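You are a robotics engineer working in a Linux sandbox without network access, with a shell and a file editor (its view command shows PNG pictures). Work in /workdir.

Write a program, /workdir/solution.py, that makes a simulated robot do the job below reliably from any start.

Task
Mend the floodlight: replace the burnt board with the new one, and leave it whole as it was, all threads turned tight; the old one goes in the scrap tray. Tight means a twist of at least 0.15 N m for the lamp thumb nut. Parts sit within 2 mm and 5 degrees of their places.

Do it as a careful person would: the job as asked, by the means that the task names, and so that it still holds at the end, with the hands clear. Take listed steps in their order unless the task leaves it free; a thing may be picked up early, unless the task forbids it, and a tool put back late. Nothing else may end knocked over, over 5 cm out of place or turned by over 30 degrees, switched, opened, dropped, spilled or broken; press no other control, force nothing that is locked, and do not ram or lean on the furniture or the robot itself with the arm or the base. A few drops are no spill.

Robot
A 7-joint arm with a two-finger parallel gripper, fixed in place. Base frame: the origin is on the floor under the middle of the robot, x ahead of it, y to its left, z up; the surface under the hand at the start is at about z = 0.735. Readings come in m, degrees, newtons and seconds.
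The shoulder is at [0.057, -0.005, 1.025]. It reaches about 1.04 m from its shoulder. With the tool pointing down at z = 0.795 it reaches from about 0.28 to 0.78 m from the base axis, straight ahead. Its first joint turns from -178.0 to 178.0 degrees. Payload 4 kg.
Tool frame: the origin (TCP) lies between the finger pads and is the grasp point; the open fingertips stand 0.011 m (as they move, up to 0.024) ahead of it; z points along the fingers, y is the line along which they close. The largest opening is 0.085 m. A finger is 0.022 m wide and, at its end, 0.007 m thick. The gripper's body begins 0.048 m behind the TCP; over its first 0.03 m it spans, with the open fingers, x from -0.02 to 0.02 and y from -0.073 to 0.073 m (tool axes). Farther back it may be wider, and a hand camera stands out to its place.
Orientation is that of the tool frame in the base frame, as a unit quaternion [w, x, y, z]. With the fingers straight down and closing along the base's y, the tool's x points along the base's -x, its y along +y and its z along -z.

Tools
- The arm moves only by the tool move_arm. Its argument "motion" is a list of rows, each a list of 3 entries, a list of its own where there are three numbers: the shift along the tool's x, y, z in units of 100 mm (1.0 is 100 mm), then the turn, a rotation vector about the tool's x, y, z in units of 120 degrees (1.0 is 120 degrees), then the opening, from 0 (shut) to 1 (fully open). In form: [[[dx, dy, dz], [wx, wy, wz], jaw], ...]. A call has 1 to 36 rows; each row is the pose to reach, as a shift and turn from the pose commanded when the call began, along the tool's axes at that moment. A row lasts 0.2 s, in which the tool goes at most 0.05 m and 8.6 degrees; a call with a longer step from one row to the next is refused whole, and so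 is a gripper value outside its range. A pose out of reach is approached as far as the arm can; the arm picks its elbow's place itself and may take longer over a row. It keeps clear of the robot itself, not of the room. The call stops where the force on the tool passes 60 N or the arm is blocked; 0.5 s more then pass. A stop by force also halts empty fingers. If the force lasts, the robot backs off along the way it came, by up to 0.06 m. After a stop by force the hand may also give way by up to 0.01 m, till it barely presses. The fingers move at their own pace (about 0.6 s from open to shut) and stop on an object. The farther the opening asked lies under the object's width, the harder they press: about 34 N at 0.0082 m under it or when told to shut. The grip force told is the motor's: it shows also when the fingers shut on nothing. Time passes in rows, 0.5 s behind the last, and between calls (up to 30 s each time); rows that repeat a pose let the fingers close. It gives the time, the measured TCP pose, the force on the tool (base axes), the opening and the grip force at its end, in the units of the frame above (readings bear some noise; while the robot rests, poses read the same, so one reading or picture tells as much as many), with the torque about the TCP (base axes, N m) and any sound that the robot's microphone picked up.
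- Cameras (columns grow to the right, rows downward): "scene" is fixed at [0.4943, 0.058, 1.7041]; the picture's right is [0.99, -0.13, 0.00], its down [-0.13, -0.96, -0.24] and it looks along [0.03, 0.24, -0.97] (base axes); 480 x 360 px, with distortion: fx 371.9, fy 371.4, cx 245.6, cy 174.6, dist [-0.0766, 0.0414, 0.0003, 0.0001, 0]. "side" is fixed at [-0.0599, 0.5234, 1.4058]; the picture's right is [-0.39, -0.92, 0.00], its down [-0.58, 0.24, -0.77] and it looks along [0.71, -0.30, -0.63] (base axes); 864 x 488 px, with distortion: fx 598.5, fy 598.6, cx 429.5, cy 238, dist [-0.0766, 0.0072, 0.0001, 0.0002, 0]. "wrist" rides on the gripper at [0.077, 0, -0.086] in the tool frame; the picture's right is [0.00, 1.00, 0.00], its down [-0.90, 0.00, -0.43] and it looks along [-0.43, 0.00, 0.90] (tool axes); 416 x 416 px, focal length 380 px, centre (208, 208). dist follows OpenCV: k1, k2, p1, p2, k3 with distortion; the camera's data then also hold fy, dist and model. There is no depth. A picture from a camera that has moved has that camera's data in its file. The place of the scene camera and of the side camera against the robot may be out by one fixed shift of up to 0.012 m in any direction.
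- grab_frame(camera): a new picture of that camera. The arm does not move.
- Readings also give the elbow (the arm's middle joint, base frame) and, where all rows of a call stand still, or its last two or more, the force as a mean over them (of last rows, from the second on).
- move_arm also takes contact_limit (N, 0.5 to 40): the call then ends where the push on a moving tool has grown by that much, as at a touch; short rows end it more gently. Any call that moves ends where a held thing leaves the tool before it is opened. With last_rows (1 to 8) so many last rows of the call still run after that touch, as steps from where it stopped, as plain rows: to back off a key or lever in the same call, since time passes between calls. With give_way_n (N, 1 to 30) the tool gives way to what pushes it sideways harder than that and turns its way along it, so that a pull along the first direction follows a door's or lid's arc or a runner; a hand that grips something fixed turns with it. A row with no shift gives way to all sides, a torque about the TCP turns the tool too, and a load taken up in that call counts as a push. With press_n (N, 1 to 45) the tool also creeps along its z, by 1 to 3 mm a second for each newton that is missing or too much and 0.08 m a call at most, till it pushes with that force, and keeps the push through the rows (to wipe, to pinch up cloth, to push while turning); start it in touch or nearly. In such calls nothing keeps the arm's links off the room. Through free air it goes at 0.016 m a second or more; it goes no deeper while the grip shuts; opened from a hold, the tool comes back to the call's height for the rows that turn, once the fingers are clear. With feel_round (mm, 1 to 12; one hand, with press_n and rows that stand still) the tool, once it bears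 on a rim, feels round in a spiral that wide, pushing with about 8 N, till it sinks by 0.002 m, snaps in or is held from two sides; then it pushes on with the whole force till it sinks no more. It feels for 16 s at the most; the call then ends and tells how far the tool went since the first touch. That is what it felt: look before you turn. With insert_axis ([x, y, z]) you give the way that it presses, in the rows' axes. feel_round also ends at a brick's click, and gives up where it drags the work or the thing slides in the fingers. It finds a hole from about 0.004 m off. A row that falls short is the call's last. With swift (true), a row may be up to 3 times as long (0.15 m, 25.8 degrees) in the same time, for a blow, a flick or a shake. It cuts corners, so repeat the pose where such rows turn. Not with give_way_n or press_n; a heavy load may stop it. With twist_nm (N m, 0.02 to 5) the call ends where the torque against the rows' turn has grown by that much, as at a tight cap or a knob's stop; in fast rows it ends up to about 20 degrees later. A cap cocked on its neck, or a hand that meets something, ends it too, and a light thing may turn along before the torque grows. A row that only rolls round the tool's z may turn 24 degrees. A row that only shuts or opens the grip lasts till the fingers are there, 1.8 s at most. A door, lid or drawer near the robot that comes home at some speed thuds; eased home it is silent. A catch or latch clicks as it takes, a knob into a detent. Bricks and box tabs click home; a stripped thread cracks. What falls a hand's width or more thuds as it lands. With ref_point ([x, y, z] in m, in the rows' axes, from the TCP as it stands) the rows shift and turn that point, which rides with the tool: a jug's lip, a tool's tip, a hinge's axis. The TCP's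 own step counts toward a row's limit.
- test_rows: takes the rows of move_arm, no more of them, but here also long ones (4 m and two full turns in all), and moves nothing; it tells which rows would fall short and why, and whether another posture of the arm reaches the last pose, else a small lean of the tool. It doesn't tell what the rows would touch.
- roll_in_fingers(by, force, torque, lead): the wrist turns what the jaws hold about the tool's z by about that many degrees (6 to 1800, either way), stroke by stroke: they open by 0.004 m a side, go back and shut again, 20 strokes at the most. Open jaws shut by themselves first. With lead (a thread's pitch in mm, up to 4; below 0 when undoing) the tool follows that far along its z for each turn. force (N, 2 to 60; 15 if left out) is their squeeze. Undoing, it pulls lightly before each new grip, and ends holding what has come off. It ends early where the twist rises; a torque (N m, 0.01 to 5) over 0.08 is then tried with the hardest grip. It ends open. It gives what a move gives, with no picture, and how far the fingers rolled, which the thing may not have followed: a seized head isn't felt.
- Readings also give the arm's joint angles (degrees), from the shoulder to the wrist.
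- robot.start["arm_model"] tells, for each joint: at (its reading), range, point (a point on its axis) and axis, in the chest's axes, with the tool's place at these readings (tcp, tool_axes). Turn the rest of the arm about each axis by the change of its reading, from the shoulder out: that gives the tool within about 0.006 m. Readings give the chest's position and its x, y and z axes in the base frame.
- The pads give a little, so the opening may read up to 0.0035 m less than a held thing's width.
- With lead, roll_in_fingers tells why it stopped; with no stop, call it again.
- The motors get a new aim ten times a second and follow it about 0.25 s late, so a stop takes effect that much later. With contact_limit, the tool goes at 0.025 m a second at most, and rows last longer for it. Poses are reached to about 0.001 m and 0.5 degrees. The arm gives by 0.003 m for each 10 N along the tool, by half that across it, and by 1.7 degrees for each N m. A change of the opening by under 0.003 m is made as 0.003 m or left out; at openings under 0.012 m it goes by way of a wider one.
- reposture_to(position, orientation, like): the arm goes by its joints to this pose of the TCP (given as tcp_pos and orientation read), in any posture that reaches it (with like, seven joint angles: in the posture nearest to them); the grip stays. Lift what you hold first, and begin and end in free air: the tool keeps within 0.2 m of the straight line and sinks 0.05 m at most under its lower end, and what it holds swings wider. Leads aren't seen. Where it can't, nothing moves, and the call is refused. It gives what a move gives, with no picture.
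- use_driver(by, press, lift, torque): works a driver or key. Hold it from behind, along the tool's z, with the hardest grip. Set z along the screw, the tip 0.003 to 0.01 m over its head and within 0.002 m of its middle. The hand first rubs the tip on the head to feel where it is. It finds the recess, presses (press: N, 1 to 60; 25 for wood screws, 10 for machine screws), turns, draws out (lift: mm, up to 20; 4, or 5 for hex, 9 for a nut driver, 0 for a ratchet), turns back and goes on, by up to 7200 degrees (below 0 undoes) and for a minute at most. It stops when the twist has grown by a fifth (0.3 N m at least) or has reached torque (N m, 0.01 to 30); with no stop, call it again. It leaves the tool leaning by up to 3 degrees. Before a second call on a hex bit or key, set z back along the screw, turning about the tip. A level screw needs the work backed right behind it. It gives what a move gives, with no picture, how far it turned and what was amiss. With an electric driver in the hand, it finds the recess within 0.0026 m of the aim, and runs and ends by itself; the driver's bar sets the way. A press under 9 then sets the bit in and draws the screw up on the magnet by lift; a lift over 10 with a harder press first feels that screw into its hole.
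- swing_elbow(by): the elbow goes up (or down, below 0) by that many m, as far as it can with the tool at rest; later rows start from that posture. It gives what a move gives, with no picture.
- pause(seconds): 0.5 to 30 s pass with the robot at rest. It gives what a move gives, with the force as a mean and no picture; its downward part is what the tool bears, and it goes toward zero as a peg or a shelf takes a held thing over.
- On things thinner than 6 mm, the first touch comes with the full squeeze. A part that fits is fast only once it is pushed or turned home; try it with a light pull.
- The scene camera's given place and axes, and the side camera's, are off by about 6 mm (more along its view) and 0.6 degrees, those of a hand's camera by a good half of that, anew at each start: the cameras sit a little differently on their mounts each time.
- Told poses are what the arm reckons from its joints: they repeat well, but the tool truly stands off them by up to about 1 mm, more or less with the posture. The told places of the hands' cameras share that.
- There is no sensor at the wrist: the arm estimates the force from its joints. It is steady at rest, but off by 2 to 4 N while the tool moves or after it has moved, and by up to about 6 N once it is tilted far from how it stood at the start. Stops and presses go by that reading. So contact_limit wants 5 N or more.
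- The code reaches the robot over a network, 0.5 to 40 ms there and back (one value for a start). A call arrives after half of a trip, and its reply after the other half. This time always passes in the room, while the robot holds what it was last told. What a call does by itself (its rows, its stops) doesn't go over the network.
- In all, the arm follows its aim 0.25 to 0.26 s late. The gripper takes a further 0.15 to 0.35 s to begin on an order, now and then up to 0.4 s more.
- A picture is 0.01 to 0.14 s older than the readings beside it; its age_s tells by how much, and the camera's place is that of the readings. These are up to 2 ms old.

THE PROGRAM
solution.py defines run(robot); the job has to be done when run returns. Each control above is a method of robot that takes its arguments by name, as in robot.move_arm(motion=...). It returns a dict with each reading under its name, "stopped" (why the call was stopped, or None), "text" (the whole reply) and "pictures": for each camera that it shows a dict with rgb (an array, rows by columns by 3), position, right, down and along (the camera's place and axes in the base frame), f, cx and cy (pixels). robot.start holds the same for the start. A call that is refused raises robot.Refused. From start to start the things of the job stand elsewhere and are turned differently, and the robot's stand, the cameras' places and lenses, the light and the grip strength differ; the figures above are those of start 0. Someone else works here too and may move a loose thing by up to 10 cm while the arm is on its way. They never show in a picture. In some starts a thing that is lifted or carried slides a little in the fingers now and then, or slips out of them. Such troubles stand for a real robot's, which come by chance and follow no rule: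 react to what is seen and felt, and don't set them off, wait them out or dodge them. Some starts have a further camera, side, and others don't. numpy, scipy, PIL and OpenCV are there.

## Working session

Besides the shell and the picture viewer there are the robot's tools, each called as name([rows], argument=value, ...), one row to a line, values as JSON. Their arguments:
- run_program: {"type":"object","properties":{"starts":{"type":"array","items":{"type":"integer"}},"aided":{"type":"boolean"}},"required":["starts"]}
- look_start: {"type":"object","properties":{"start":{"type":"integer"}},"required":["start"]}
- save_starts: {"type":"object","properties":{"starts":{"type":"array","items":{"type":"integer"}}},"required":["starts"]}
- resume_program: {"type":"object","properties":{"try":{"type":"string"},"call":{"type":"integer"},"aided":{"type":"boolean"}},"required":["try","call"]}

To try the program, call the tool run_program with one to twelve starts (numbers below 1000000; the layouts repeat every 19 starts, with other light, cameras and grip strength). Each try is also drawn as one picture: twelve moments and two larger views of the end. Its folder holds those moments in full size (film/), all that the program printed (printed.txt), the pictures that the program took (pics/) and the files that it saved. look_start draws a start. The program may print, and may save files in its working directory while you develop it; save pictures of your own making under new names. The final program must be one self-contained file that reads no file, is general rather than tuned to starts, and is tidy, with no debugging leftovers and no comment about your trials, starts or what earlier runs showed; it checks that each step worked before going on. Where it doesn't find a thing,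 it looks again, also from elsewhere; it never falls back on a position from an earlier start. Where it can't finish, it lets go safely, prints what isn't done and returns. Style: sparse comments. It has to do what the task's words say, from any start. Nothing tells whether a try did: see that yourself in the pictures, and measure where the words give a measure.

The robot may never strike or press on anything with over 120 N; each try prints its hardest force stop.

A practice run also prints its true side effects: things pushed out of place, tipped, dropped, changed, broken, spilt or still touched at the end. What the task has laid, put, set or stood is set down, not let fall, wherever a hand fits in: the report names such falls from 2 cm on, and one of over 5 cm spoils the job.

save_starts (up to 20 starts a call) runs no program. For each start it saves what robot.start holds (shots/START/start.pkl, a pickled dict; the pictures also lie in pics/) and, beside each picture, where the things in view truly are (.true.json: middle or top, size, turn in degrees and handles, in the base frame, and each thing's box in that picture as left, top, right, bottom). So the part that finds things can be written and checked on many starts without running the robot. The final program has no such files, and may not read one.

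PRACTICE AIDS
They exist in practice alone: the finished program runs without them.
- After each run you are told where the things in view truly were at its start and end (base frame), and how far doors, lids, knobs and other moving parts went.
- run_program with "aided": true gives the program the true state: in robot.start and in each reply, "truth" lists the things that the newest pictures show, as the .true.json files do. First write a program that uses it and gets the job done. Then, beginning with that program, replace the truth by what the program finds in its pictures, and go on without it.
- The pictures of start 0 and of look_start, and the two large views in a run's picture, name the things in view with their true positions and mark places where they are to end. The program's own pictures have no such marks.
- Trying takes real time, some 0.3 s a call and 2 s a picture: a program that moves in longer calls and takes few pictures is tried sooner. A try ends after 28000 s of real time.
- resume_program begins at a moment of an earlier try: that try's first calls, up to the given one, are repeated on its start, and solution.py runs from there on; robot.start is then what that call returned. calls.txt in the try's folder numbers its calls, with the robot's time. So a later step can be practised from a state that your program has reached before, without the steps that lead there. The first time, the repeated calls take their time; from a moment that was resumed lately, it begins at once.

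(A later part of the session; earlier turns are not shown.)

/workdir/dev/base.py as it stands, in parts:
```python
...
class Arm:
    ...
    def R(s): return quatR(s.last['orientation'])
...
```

View /workdir/v/m.png

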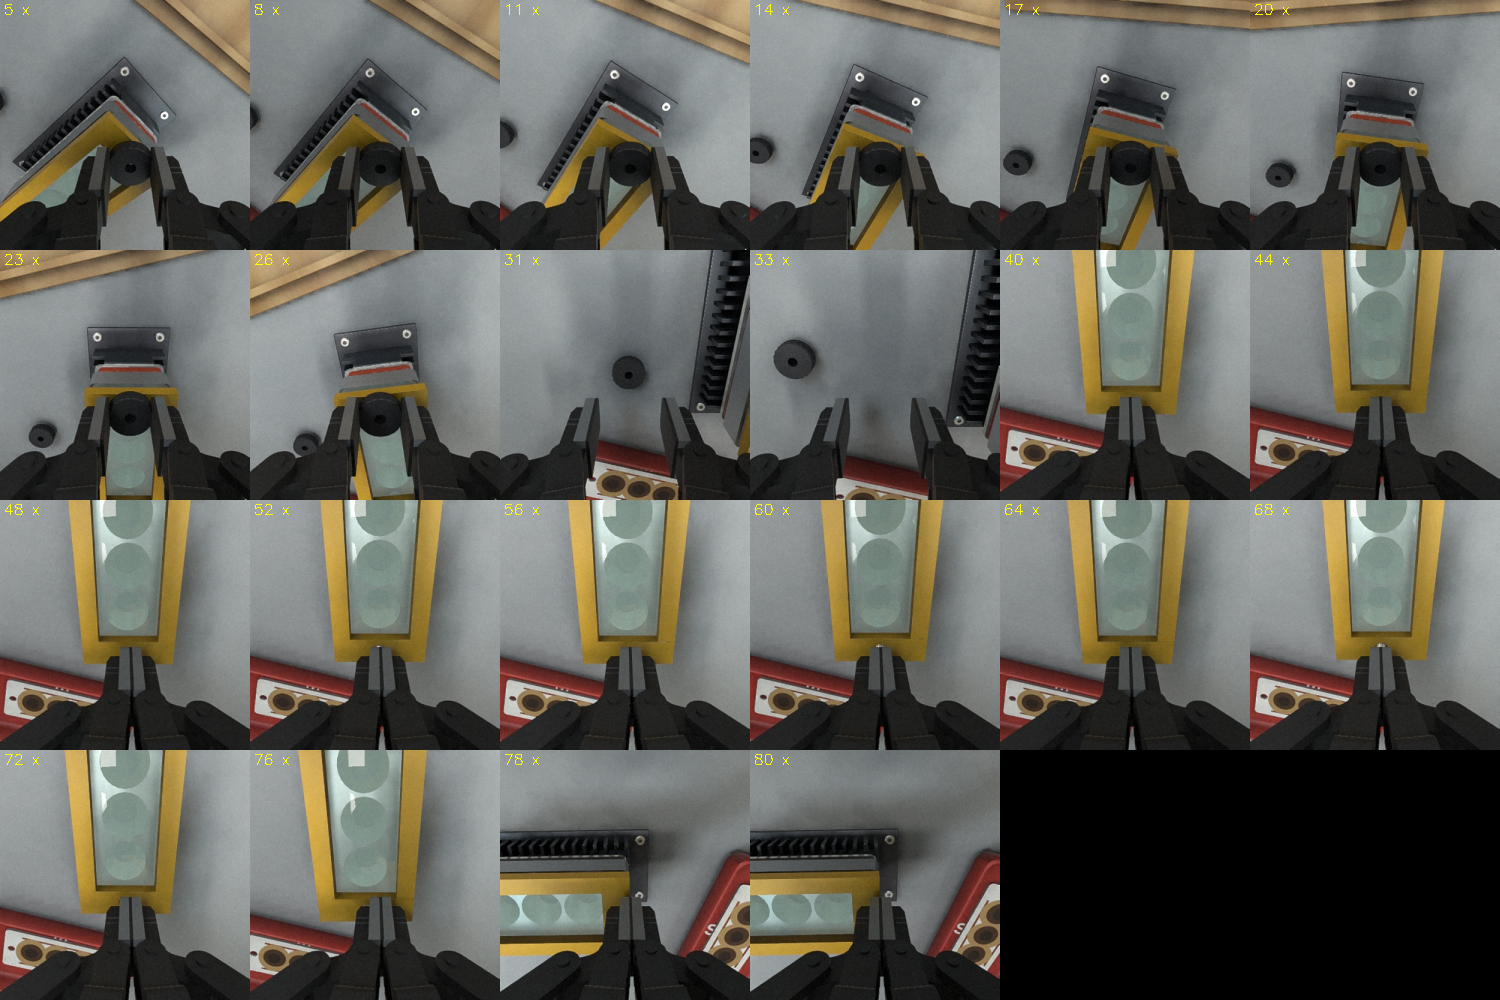

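```bash
cd /workdir; cat > t1.py <<'E'
import pickle,numpy as np,cv2
from scipy.spatial.transform import Rotation as Rot
def quatR(q): return Rot.from_quat([q[1],q[2],q[3],q[0]]).as_matrix()
for s in (0,1,2,5,9,13,17):
    d=pickle.load(open(f'shots/{s}/start.pkl','rb')); p=d['pictures']['wrist']; R=quatR(d['orientation'])
    C=np.column_stack([p['right'],p['down'],p['along']])
    print(s,(R.T@(p['position']-d['tcp_pos'])*1000).round(1),(R.T@C).round(3).ravel(),p['f'],p['cx'],p['cy'],p.get('dist'))
log=pickle.load(open('runs/004_start1/log.pkl','rb'))
P={r['n']:r for t,r in log if t.startswith('pic')}
def rect(n,c,yaw,z,sx=0.17,sy=0.1,res=0.00025):
    p=P[n]['pictures']['wrist']; C=np.column_stack([p['right'],p['down'],p['along']])
    a=np.radians(yaw); u=np.array([np.cos(a),np.sin(a),0]); v=np.array([-u[1],u[0],0])
    X,Y=np.meshgrid(np.arange(-sx/2,sx/2,res),np.arange(sy/2,-sy/2,-res))
    W=np.array([*c,z])+X[...,None]*u+Y[...,None]*v
    q=(W-p['position'])@C
    im=cv2.remap(p['rgb'][:,:,::-1].copy(),(q[...,0]/q[...,2]*p['f']+p['cx']-.5).astype('f4'),(q[...,1]/q[...,2]*p['f']+p['cy']-.5).astype('f4'),cv2.INTER_CUBIC)
    for k in range(0,im.shape[1],40): im[:6,k+20-1 if k+19<im.shape[1] else 0]=(0,255,255)
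    for k in range(0,im.shape[0],40): im[k,:6]=(0,255,255)
    return im
L=(0.5765,0.2935)
ims=[rect(165,L,-45,0.815),rect(184,L,-45,0.807),rect(205,L,-45,0.801),rect(224,L,-45,0.783),rect(243,L,-45,0.776),rect(268,(0.524,0.519),-33,0.75),rect(262,L,-45,0.773),rect(264,L,-45,0.739),rect(260,(0.643,0.116),28,0.757)]
cv2.imwrite('v/m.png',np.vstack([np.hstack(ims[i:i+3]) for i in (0,3,6)]))
E
python3 t1.py
```

```text
0 [ 76.7   0.1 -85.4] [ 0.001 -0.903 -0.429  1.     0.001  0.001 -0.    -0.429  0.903] 379.8 208.0 208.0 None
1 [ 77.2  -0.1 -85.2] [ 0.001 -0.903 -0.43   1.     0.001  0.001  0.    -0.43   0.903] 379.8 208.0 208.0 None
2 [ 77.4   0.  -85.5] [-0.    -0.903 -0.429  1.    -0.    -0.     0.    -0.429  0.903] 379.8 208.0 208.0 None
5 [ 76.2  -0.2 -85.3] [ 0.    -0.902 -0.431  1.     0.     0.    -0.    -0.431  0.902] 379.8 208.0 208.0 None
9 [ 76.3   0.3 -85.3] [-0.001 -0.902 -0.431  1.    -0.    -0.001  0.001 -0.431  0.902] 379.8 208.0 208.0 None
13 [ 77.6   0.5 -84.8] [-0.001 -0.903 -0.43   1.    -0.001 -0.     0.    -0.43   0.903] 379.8 208.0 208.0 None
17 [ 76.8   0.3 -85.1] [ 0.001 -0.902 -0.432  1.     0.001  0.001 -0.    -0.432  0.902] 379.8 208.0 208.0 NoneTraceback (most recent call last):
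  File "/workdir/t1.py", line 21, in <module>
    ims=[rect(165,L,-45,0.815),rect(184,L,-45,0.807),rect(205,L,-45,0.801),rect(224,L,-45,0.783),rect(243,L,-45,0.776),rect(268,(0.524,0.519),-33,0.75),rect(262,L,-45,0.773),rect(264,L,-45,0.739),rect(260,(0.643,0.116),28,0.757)]
                                                                                                                       ~~~~^^^^^^^^^^^^^^^^^^^^^^^^^^^^
  File "/workdir/t1.py", line 11, in rect
    p=P[n]['pictures']['wrist']; C=np.column_stack([p['right'],p['down'],p['along']])
      ~^^^
KeyError: 268
```

View /workdir/v/m.png

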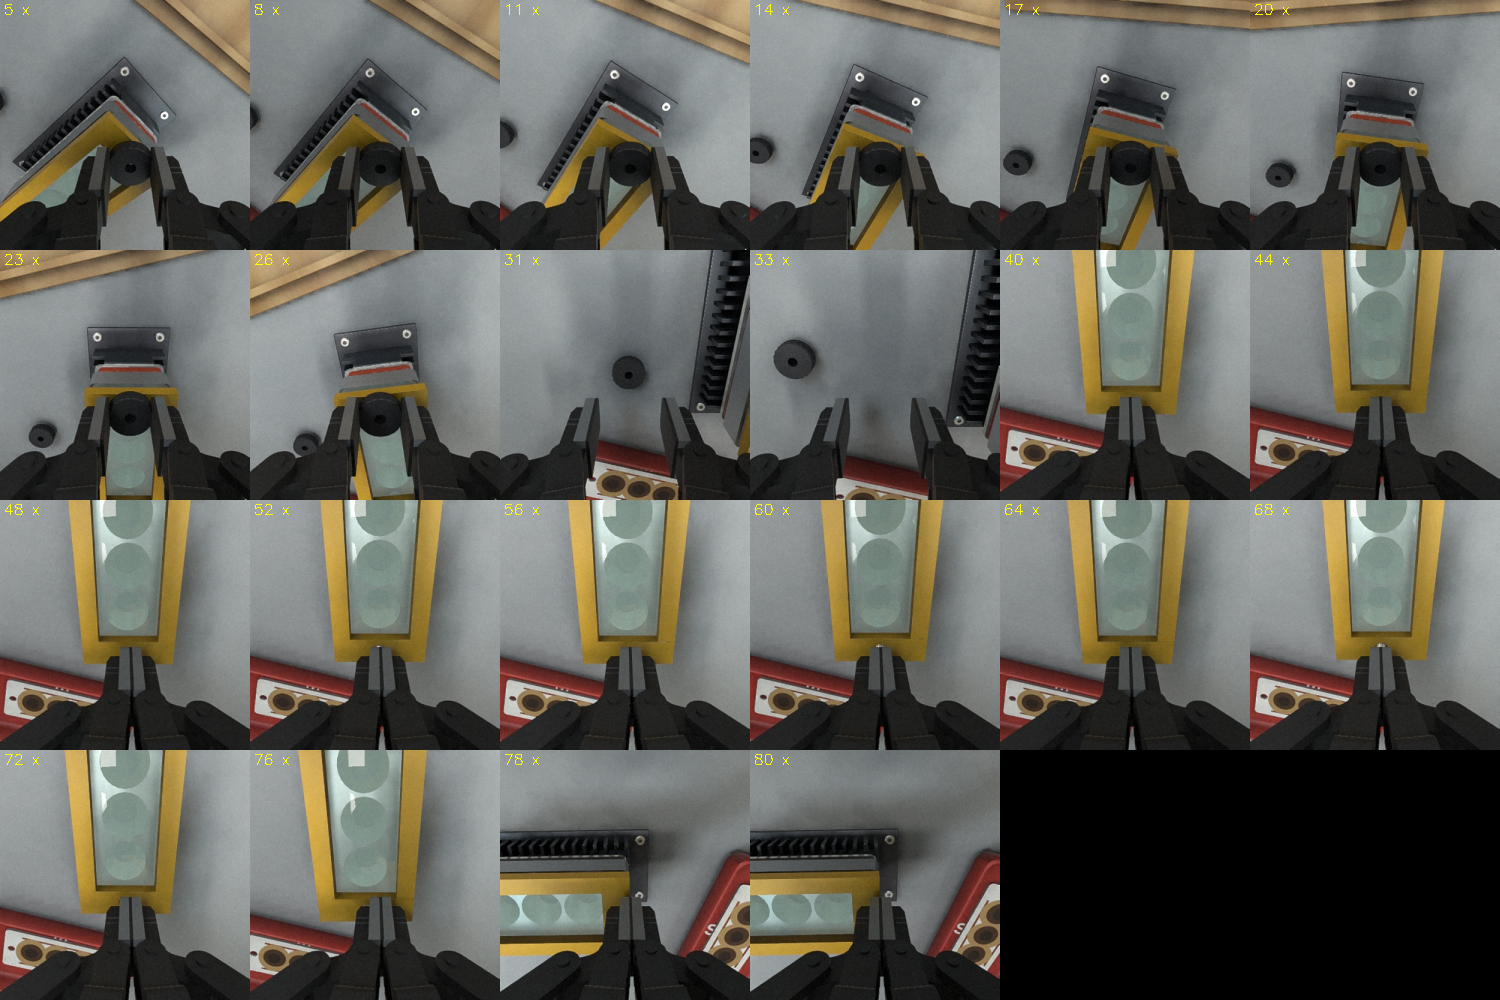

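```bash
cd /workdir; sed -i 's/rect(268,/rect(min(k for k in P if k>268),/' t1.py; cat >> t1.py <<'E'
A=[]
for n,r in P.items():
    p=r['pictures']['wrist']; d=r['state']; R=quatR(d['orientation']); C=np.column_stack([p['right'],p['down'],p['along']])
    A.append([*(R.T@(p['position']-d['tcp_pos'])*1000),*Rot.from_matrix(R.T@C).as_euler('xyz',degrees=True)])
A=np.array(A); print(np.median(A,0).round(2),A.std(0).round(2),np.abs(A-np.median(A,0)).max(0).round(2))
E
python3 t1.py | tail -1
```

```text
[ 7.717e+01  2.000e-02 -8.532e+01 -2.546e+01 -2.000e-02  8.991e+01] [0.2  0.22 0.16 0.05 0.05 0.05] [0.86 0.83 0.54 0.13 0.11 0.1 ]
```

View /workdir/v/m.png

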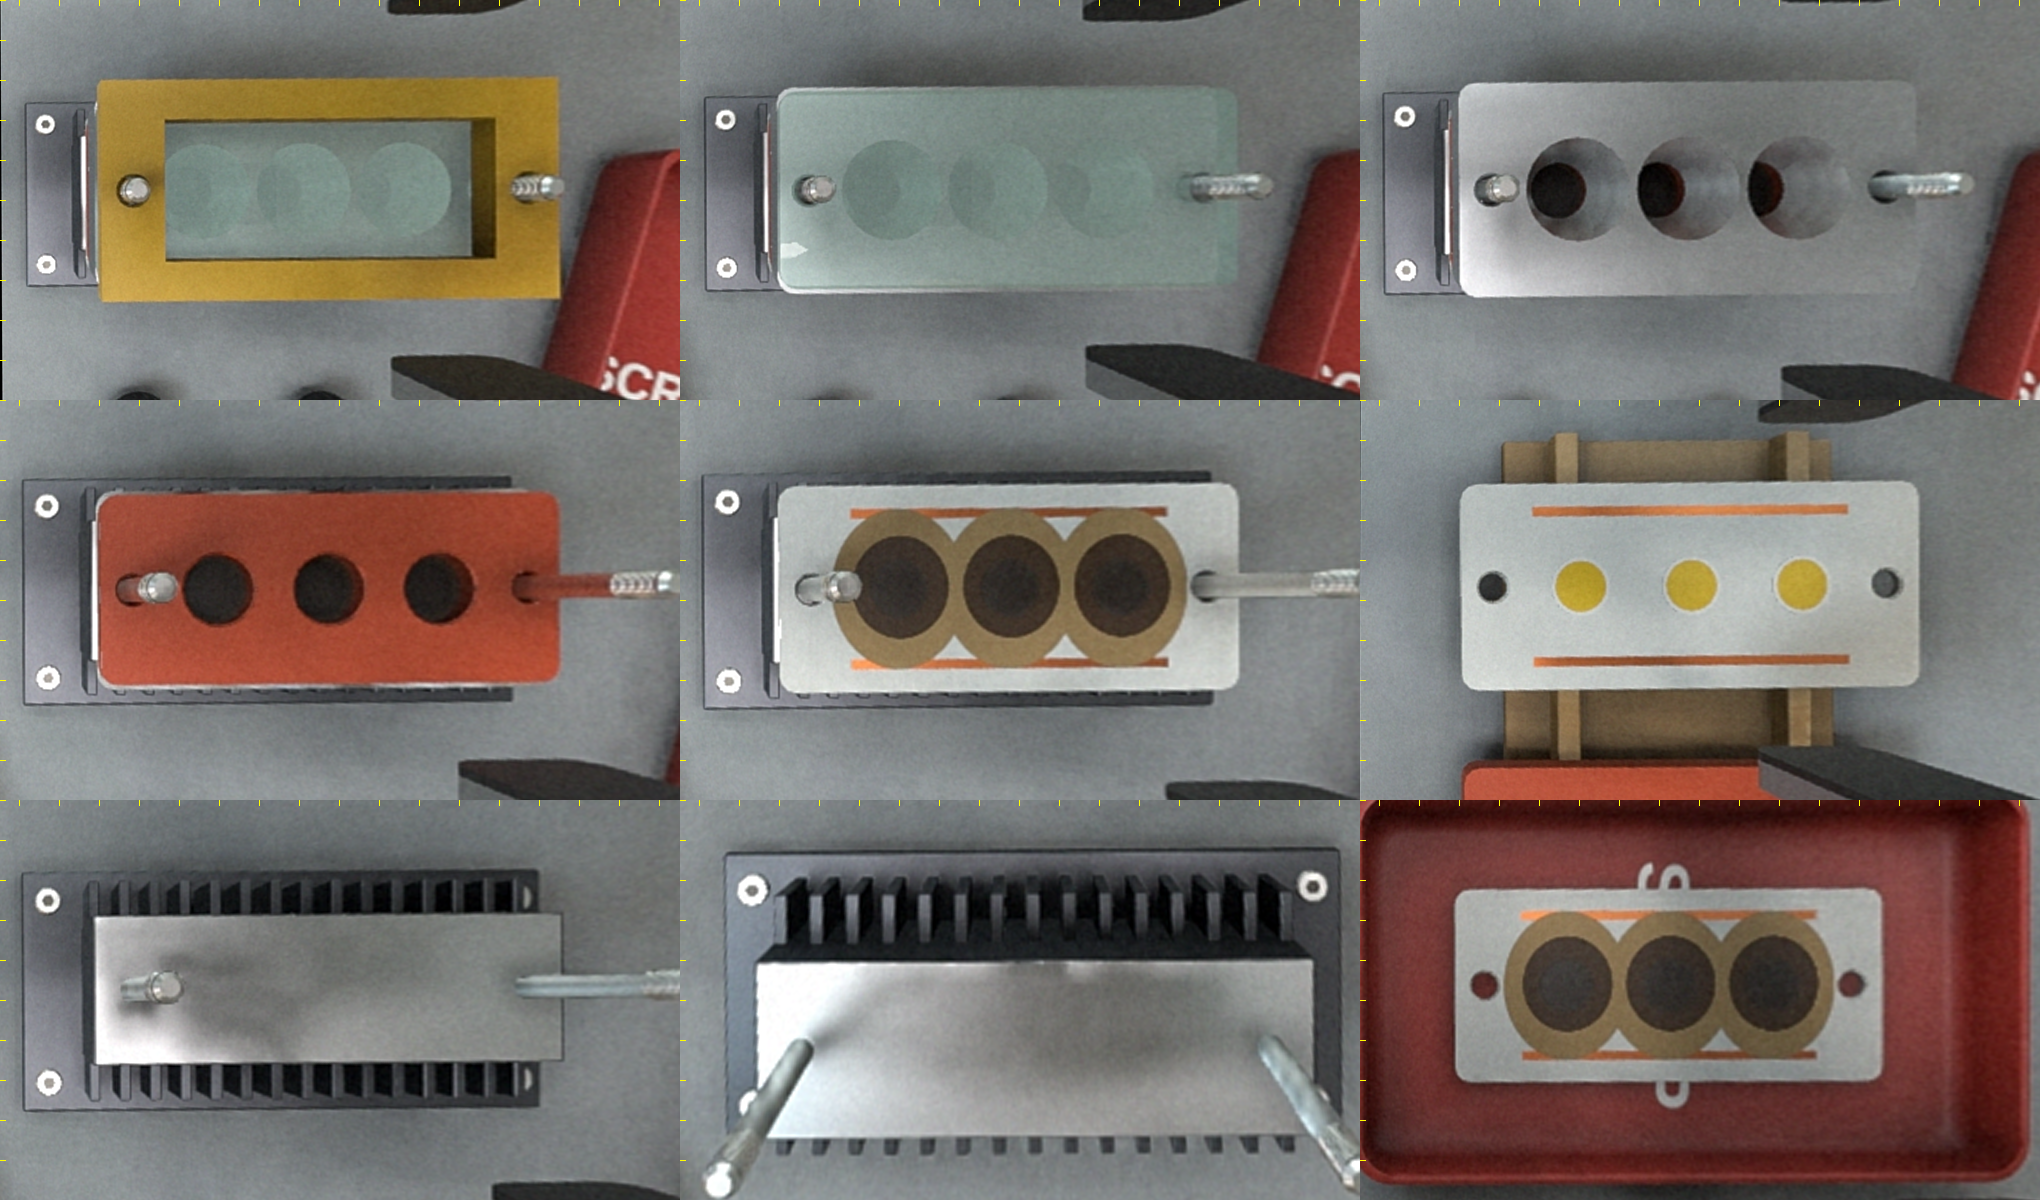

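```bash
cd /workdir; cat > t2.py <<'E'
import pickle,numpy as np,cv2
log=pickle.load(open('runs/004_start1/log.pkl','rb'))
P={r['n']:r for t,r in log if t.startswith('pic')}
def grey(im):
    im=cv2.blur(im.astype('f4'),(5,5)).reshape(-1,3); l=im.mean(1); c=(im.max(1)-im.min(1))/(l+1)
    m=(c<0.2)&(l>70); return np.median(im[m],0),m.mean()
for n in (3,7,165,176,182,197,214,222,241,254,258,262):
    im=P[n]['pictures']['wrist']['rgb']; g,f=grey(im); print(n,g.round(),(g/g[1]).round(3),round(f,2), im[400:410,5:15].reshape(-1,3).mean(0).round())
for s in range(19):
    d=pickle.load(open(f'shots/{s}/start.pkl','rb')); o=''
    for c in ('wrist','scene','side'):
        im=d['pictures'][c]['rgb']; g,f=grey(im); a=im.astype('f4').mean(2); nz=1.48*np.median(np.abs(a-cv2.blur(a,(5,5))))
        o+=f' | {g[1]:.0f} {(g/g[1]).round(2)[[0,2]]} n{nz:.1f}'
    print(s,o)
def px(n,x,y): return P[n]['pictures']['wrist']['rgb'][y-2:y+3,x-2:x+3].reshape(-1,3).mean(0).round()
print('frame',px(165,155,200),px(176,130,250),'pane',px(201,215,200),px(201,215,100),px(195,220,300),'spacer',px(239,175,200),'tray',px(260,130,200),'wood',px(182,350,150),px(182,210,150),'nut',px(165,40,100))
E
python3 t2.py
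python3 - <<'E'
import pickle,cv2,numpy as np
ims=[pickle.load(open(f'/workdir/shots/{s}/start.pkl','rb'))['pictures']['wrist']['rgb'][:,:,::-1] for s in range(19)]
ims.append(ims[0]*0)
cv2.imwrite('/workdir/v/m.png',cv2.resize(np.vstack([np.hstack(ims[i:i+5]) for i in range(0,20,5)]),None,fx=.75,fy=.75,interpolation=cv2.INTER_AREA))
E
```

```text
3 [130. 135. 136.] [0.959 1.    1.004] 0.79 [33. 33. 33.]
7 [136. 144. 143.] [0.948 1.    0.996] 0.7 [37. 37. 37.]
165 [131. 139. 138.] [0.941 1.    0.992] 0.66 [38. 39. 38.]
176 [136. 143. 145.] [0.955 1.    1.018] 0.43 [33. 35. 35.]
182 [146. 153. 155.] [0.956 1.    1.012] 0.58 [34. 35. 34.]
197 [128. 144. 138.] [0.889 1.    0.955] 0.58 [38. 39. 39.]
214 [130. 135. 136.] [0.967 1.    1.009] 0.74 [33. 34. 35.]
222 [121. 125. 126.] [0.966 1.    1.006] 0.64 [29. 29. 30.]
241 [133. 143. 140.] [0.93  1.    0.978] 0.63 [35. 36. 36.]
254 [133. 137. 137.] [0.967 1.    0.994] 0.19 [15. 15. 15.]
258 [135. 139. 138.] [0.975 1.    0.999] 0.39 [14. 14. 13.]
262 [122. 127. 128.] [0.965 1.    1.007] 0.74 [39. 40. 39.]
0  | 105 [1.   0.96] n0.8 | 124 [0.98 0.96] n1.3 | 102 [1.   0.93] n1.1
1  | 157 [0.97 1.01] n2.9 | 138 [0.95 0.99] n1.4 | 112 [0.96 0.97] n1.5
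2  | 137 [0.97 1.  ] n1.8 | 126 [0.97 0.98] n1.5 | 105 [0.97 0.97] n2.0
3  | 149 [0.97 1.01] n1.1 | 115 [0.97 0.93] n1.1 | 109 [0.95 0.96] n2.2
4  | 132 [0.98 0.97] n2.0 | 121 [0.98 0.97] n2.9 | 105 [0.95 0.97] n1.8
5  | 102 [0.95 0.97] n1.4 | 112 [0.99 0.96] n1.2 | 103 [0.98 0.96] n2.2
6  | 126 [0.96 0.98] n1.1 | 97 [0.98 0.97] n1.3 | 97 [0.97 0.96] n1.1
7  | 119 [0.98 0.98] n1.6 | 137 [0.95 0.98] n1.8 | 98 [1.01 0.95] n0.9
8  | 112 [0.99 0.98] n1.7 | 125 [0.96 1.  ] n2.0 | 115 [0.95 0.98] n0.9
9  | 99 [1.03 0.95] n1.5 | 126 [0.97 0.97] n1.6 | 104 [0.99 0.96] n0.8
10  | 102 [0.98 1.01] n1.0 | 128 [0.95 0.98] n1.1 | 109 [0.96 0.96] n2.5
11  | 96 [0.98 0.96] n1.4 | 128 [0.98 0.98] n1.3 | 107 [0.95 0.98] n2.4
12  | 141 [0.98 0.97] n1.5 | 122 [0.99 0.96] n1.1 | 103 [0.98 0.95] n0.9
13  | 139 [0.94 1.03] n1.3 | 117 [0.96 0.96] n2.2 | 101 [0.96 0.99] n1.2
14  | 115 [0.97 0.98] n2.2 | 138 [0.97 0.99] n2.2 | 98 [0.95 1.02] n0.8
15  | 133 [0.95 1.02] n2.4 | 101 [0.98 0.97] n3.2 | 103 [0.94 0.98] n2.3
16  | 111 [0.92 1.  ] n2.0 | 121 [0.97 0.96] n1.9 | 97 [1.03 0.94] n0.9
17  | 99 [1.   0.96] n0.8 | 101 [0.98 0.97] n1.5 | 115 [0.98 0.95] n2.2
18  | 93 [0.98 1.03] n1.0 | 120 [1.   0.96] n1.5 | 92 [0.97 0.99] n1.9
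frame [179. 143.  52.] [139. 111.  30.] pane [126. 145. 133.] [90. 95. 96.] [121. 141. 134.] spacer [153.  66.  45.] tray [96. 44. 41.] wood [193. 166. 122.] [117.  98.  70.] nut [63. 64. 67.]
```

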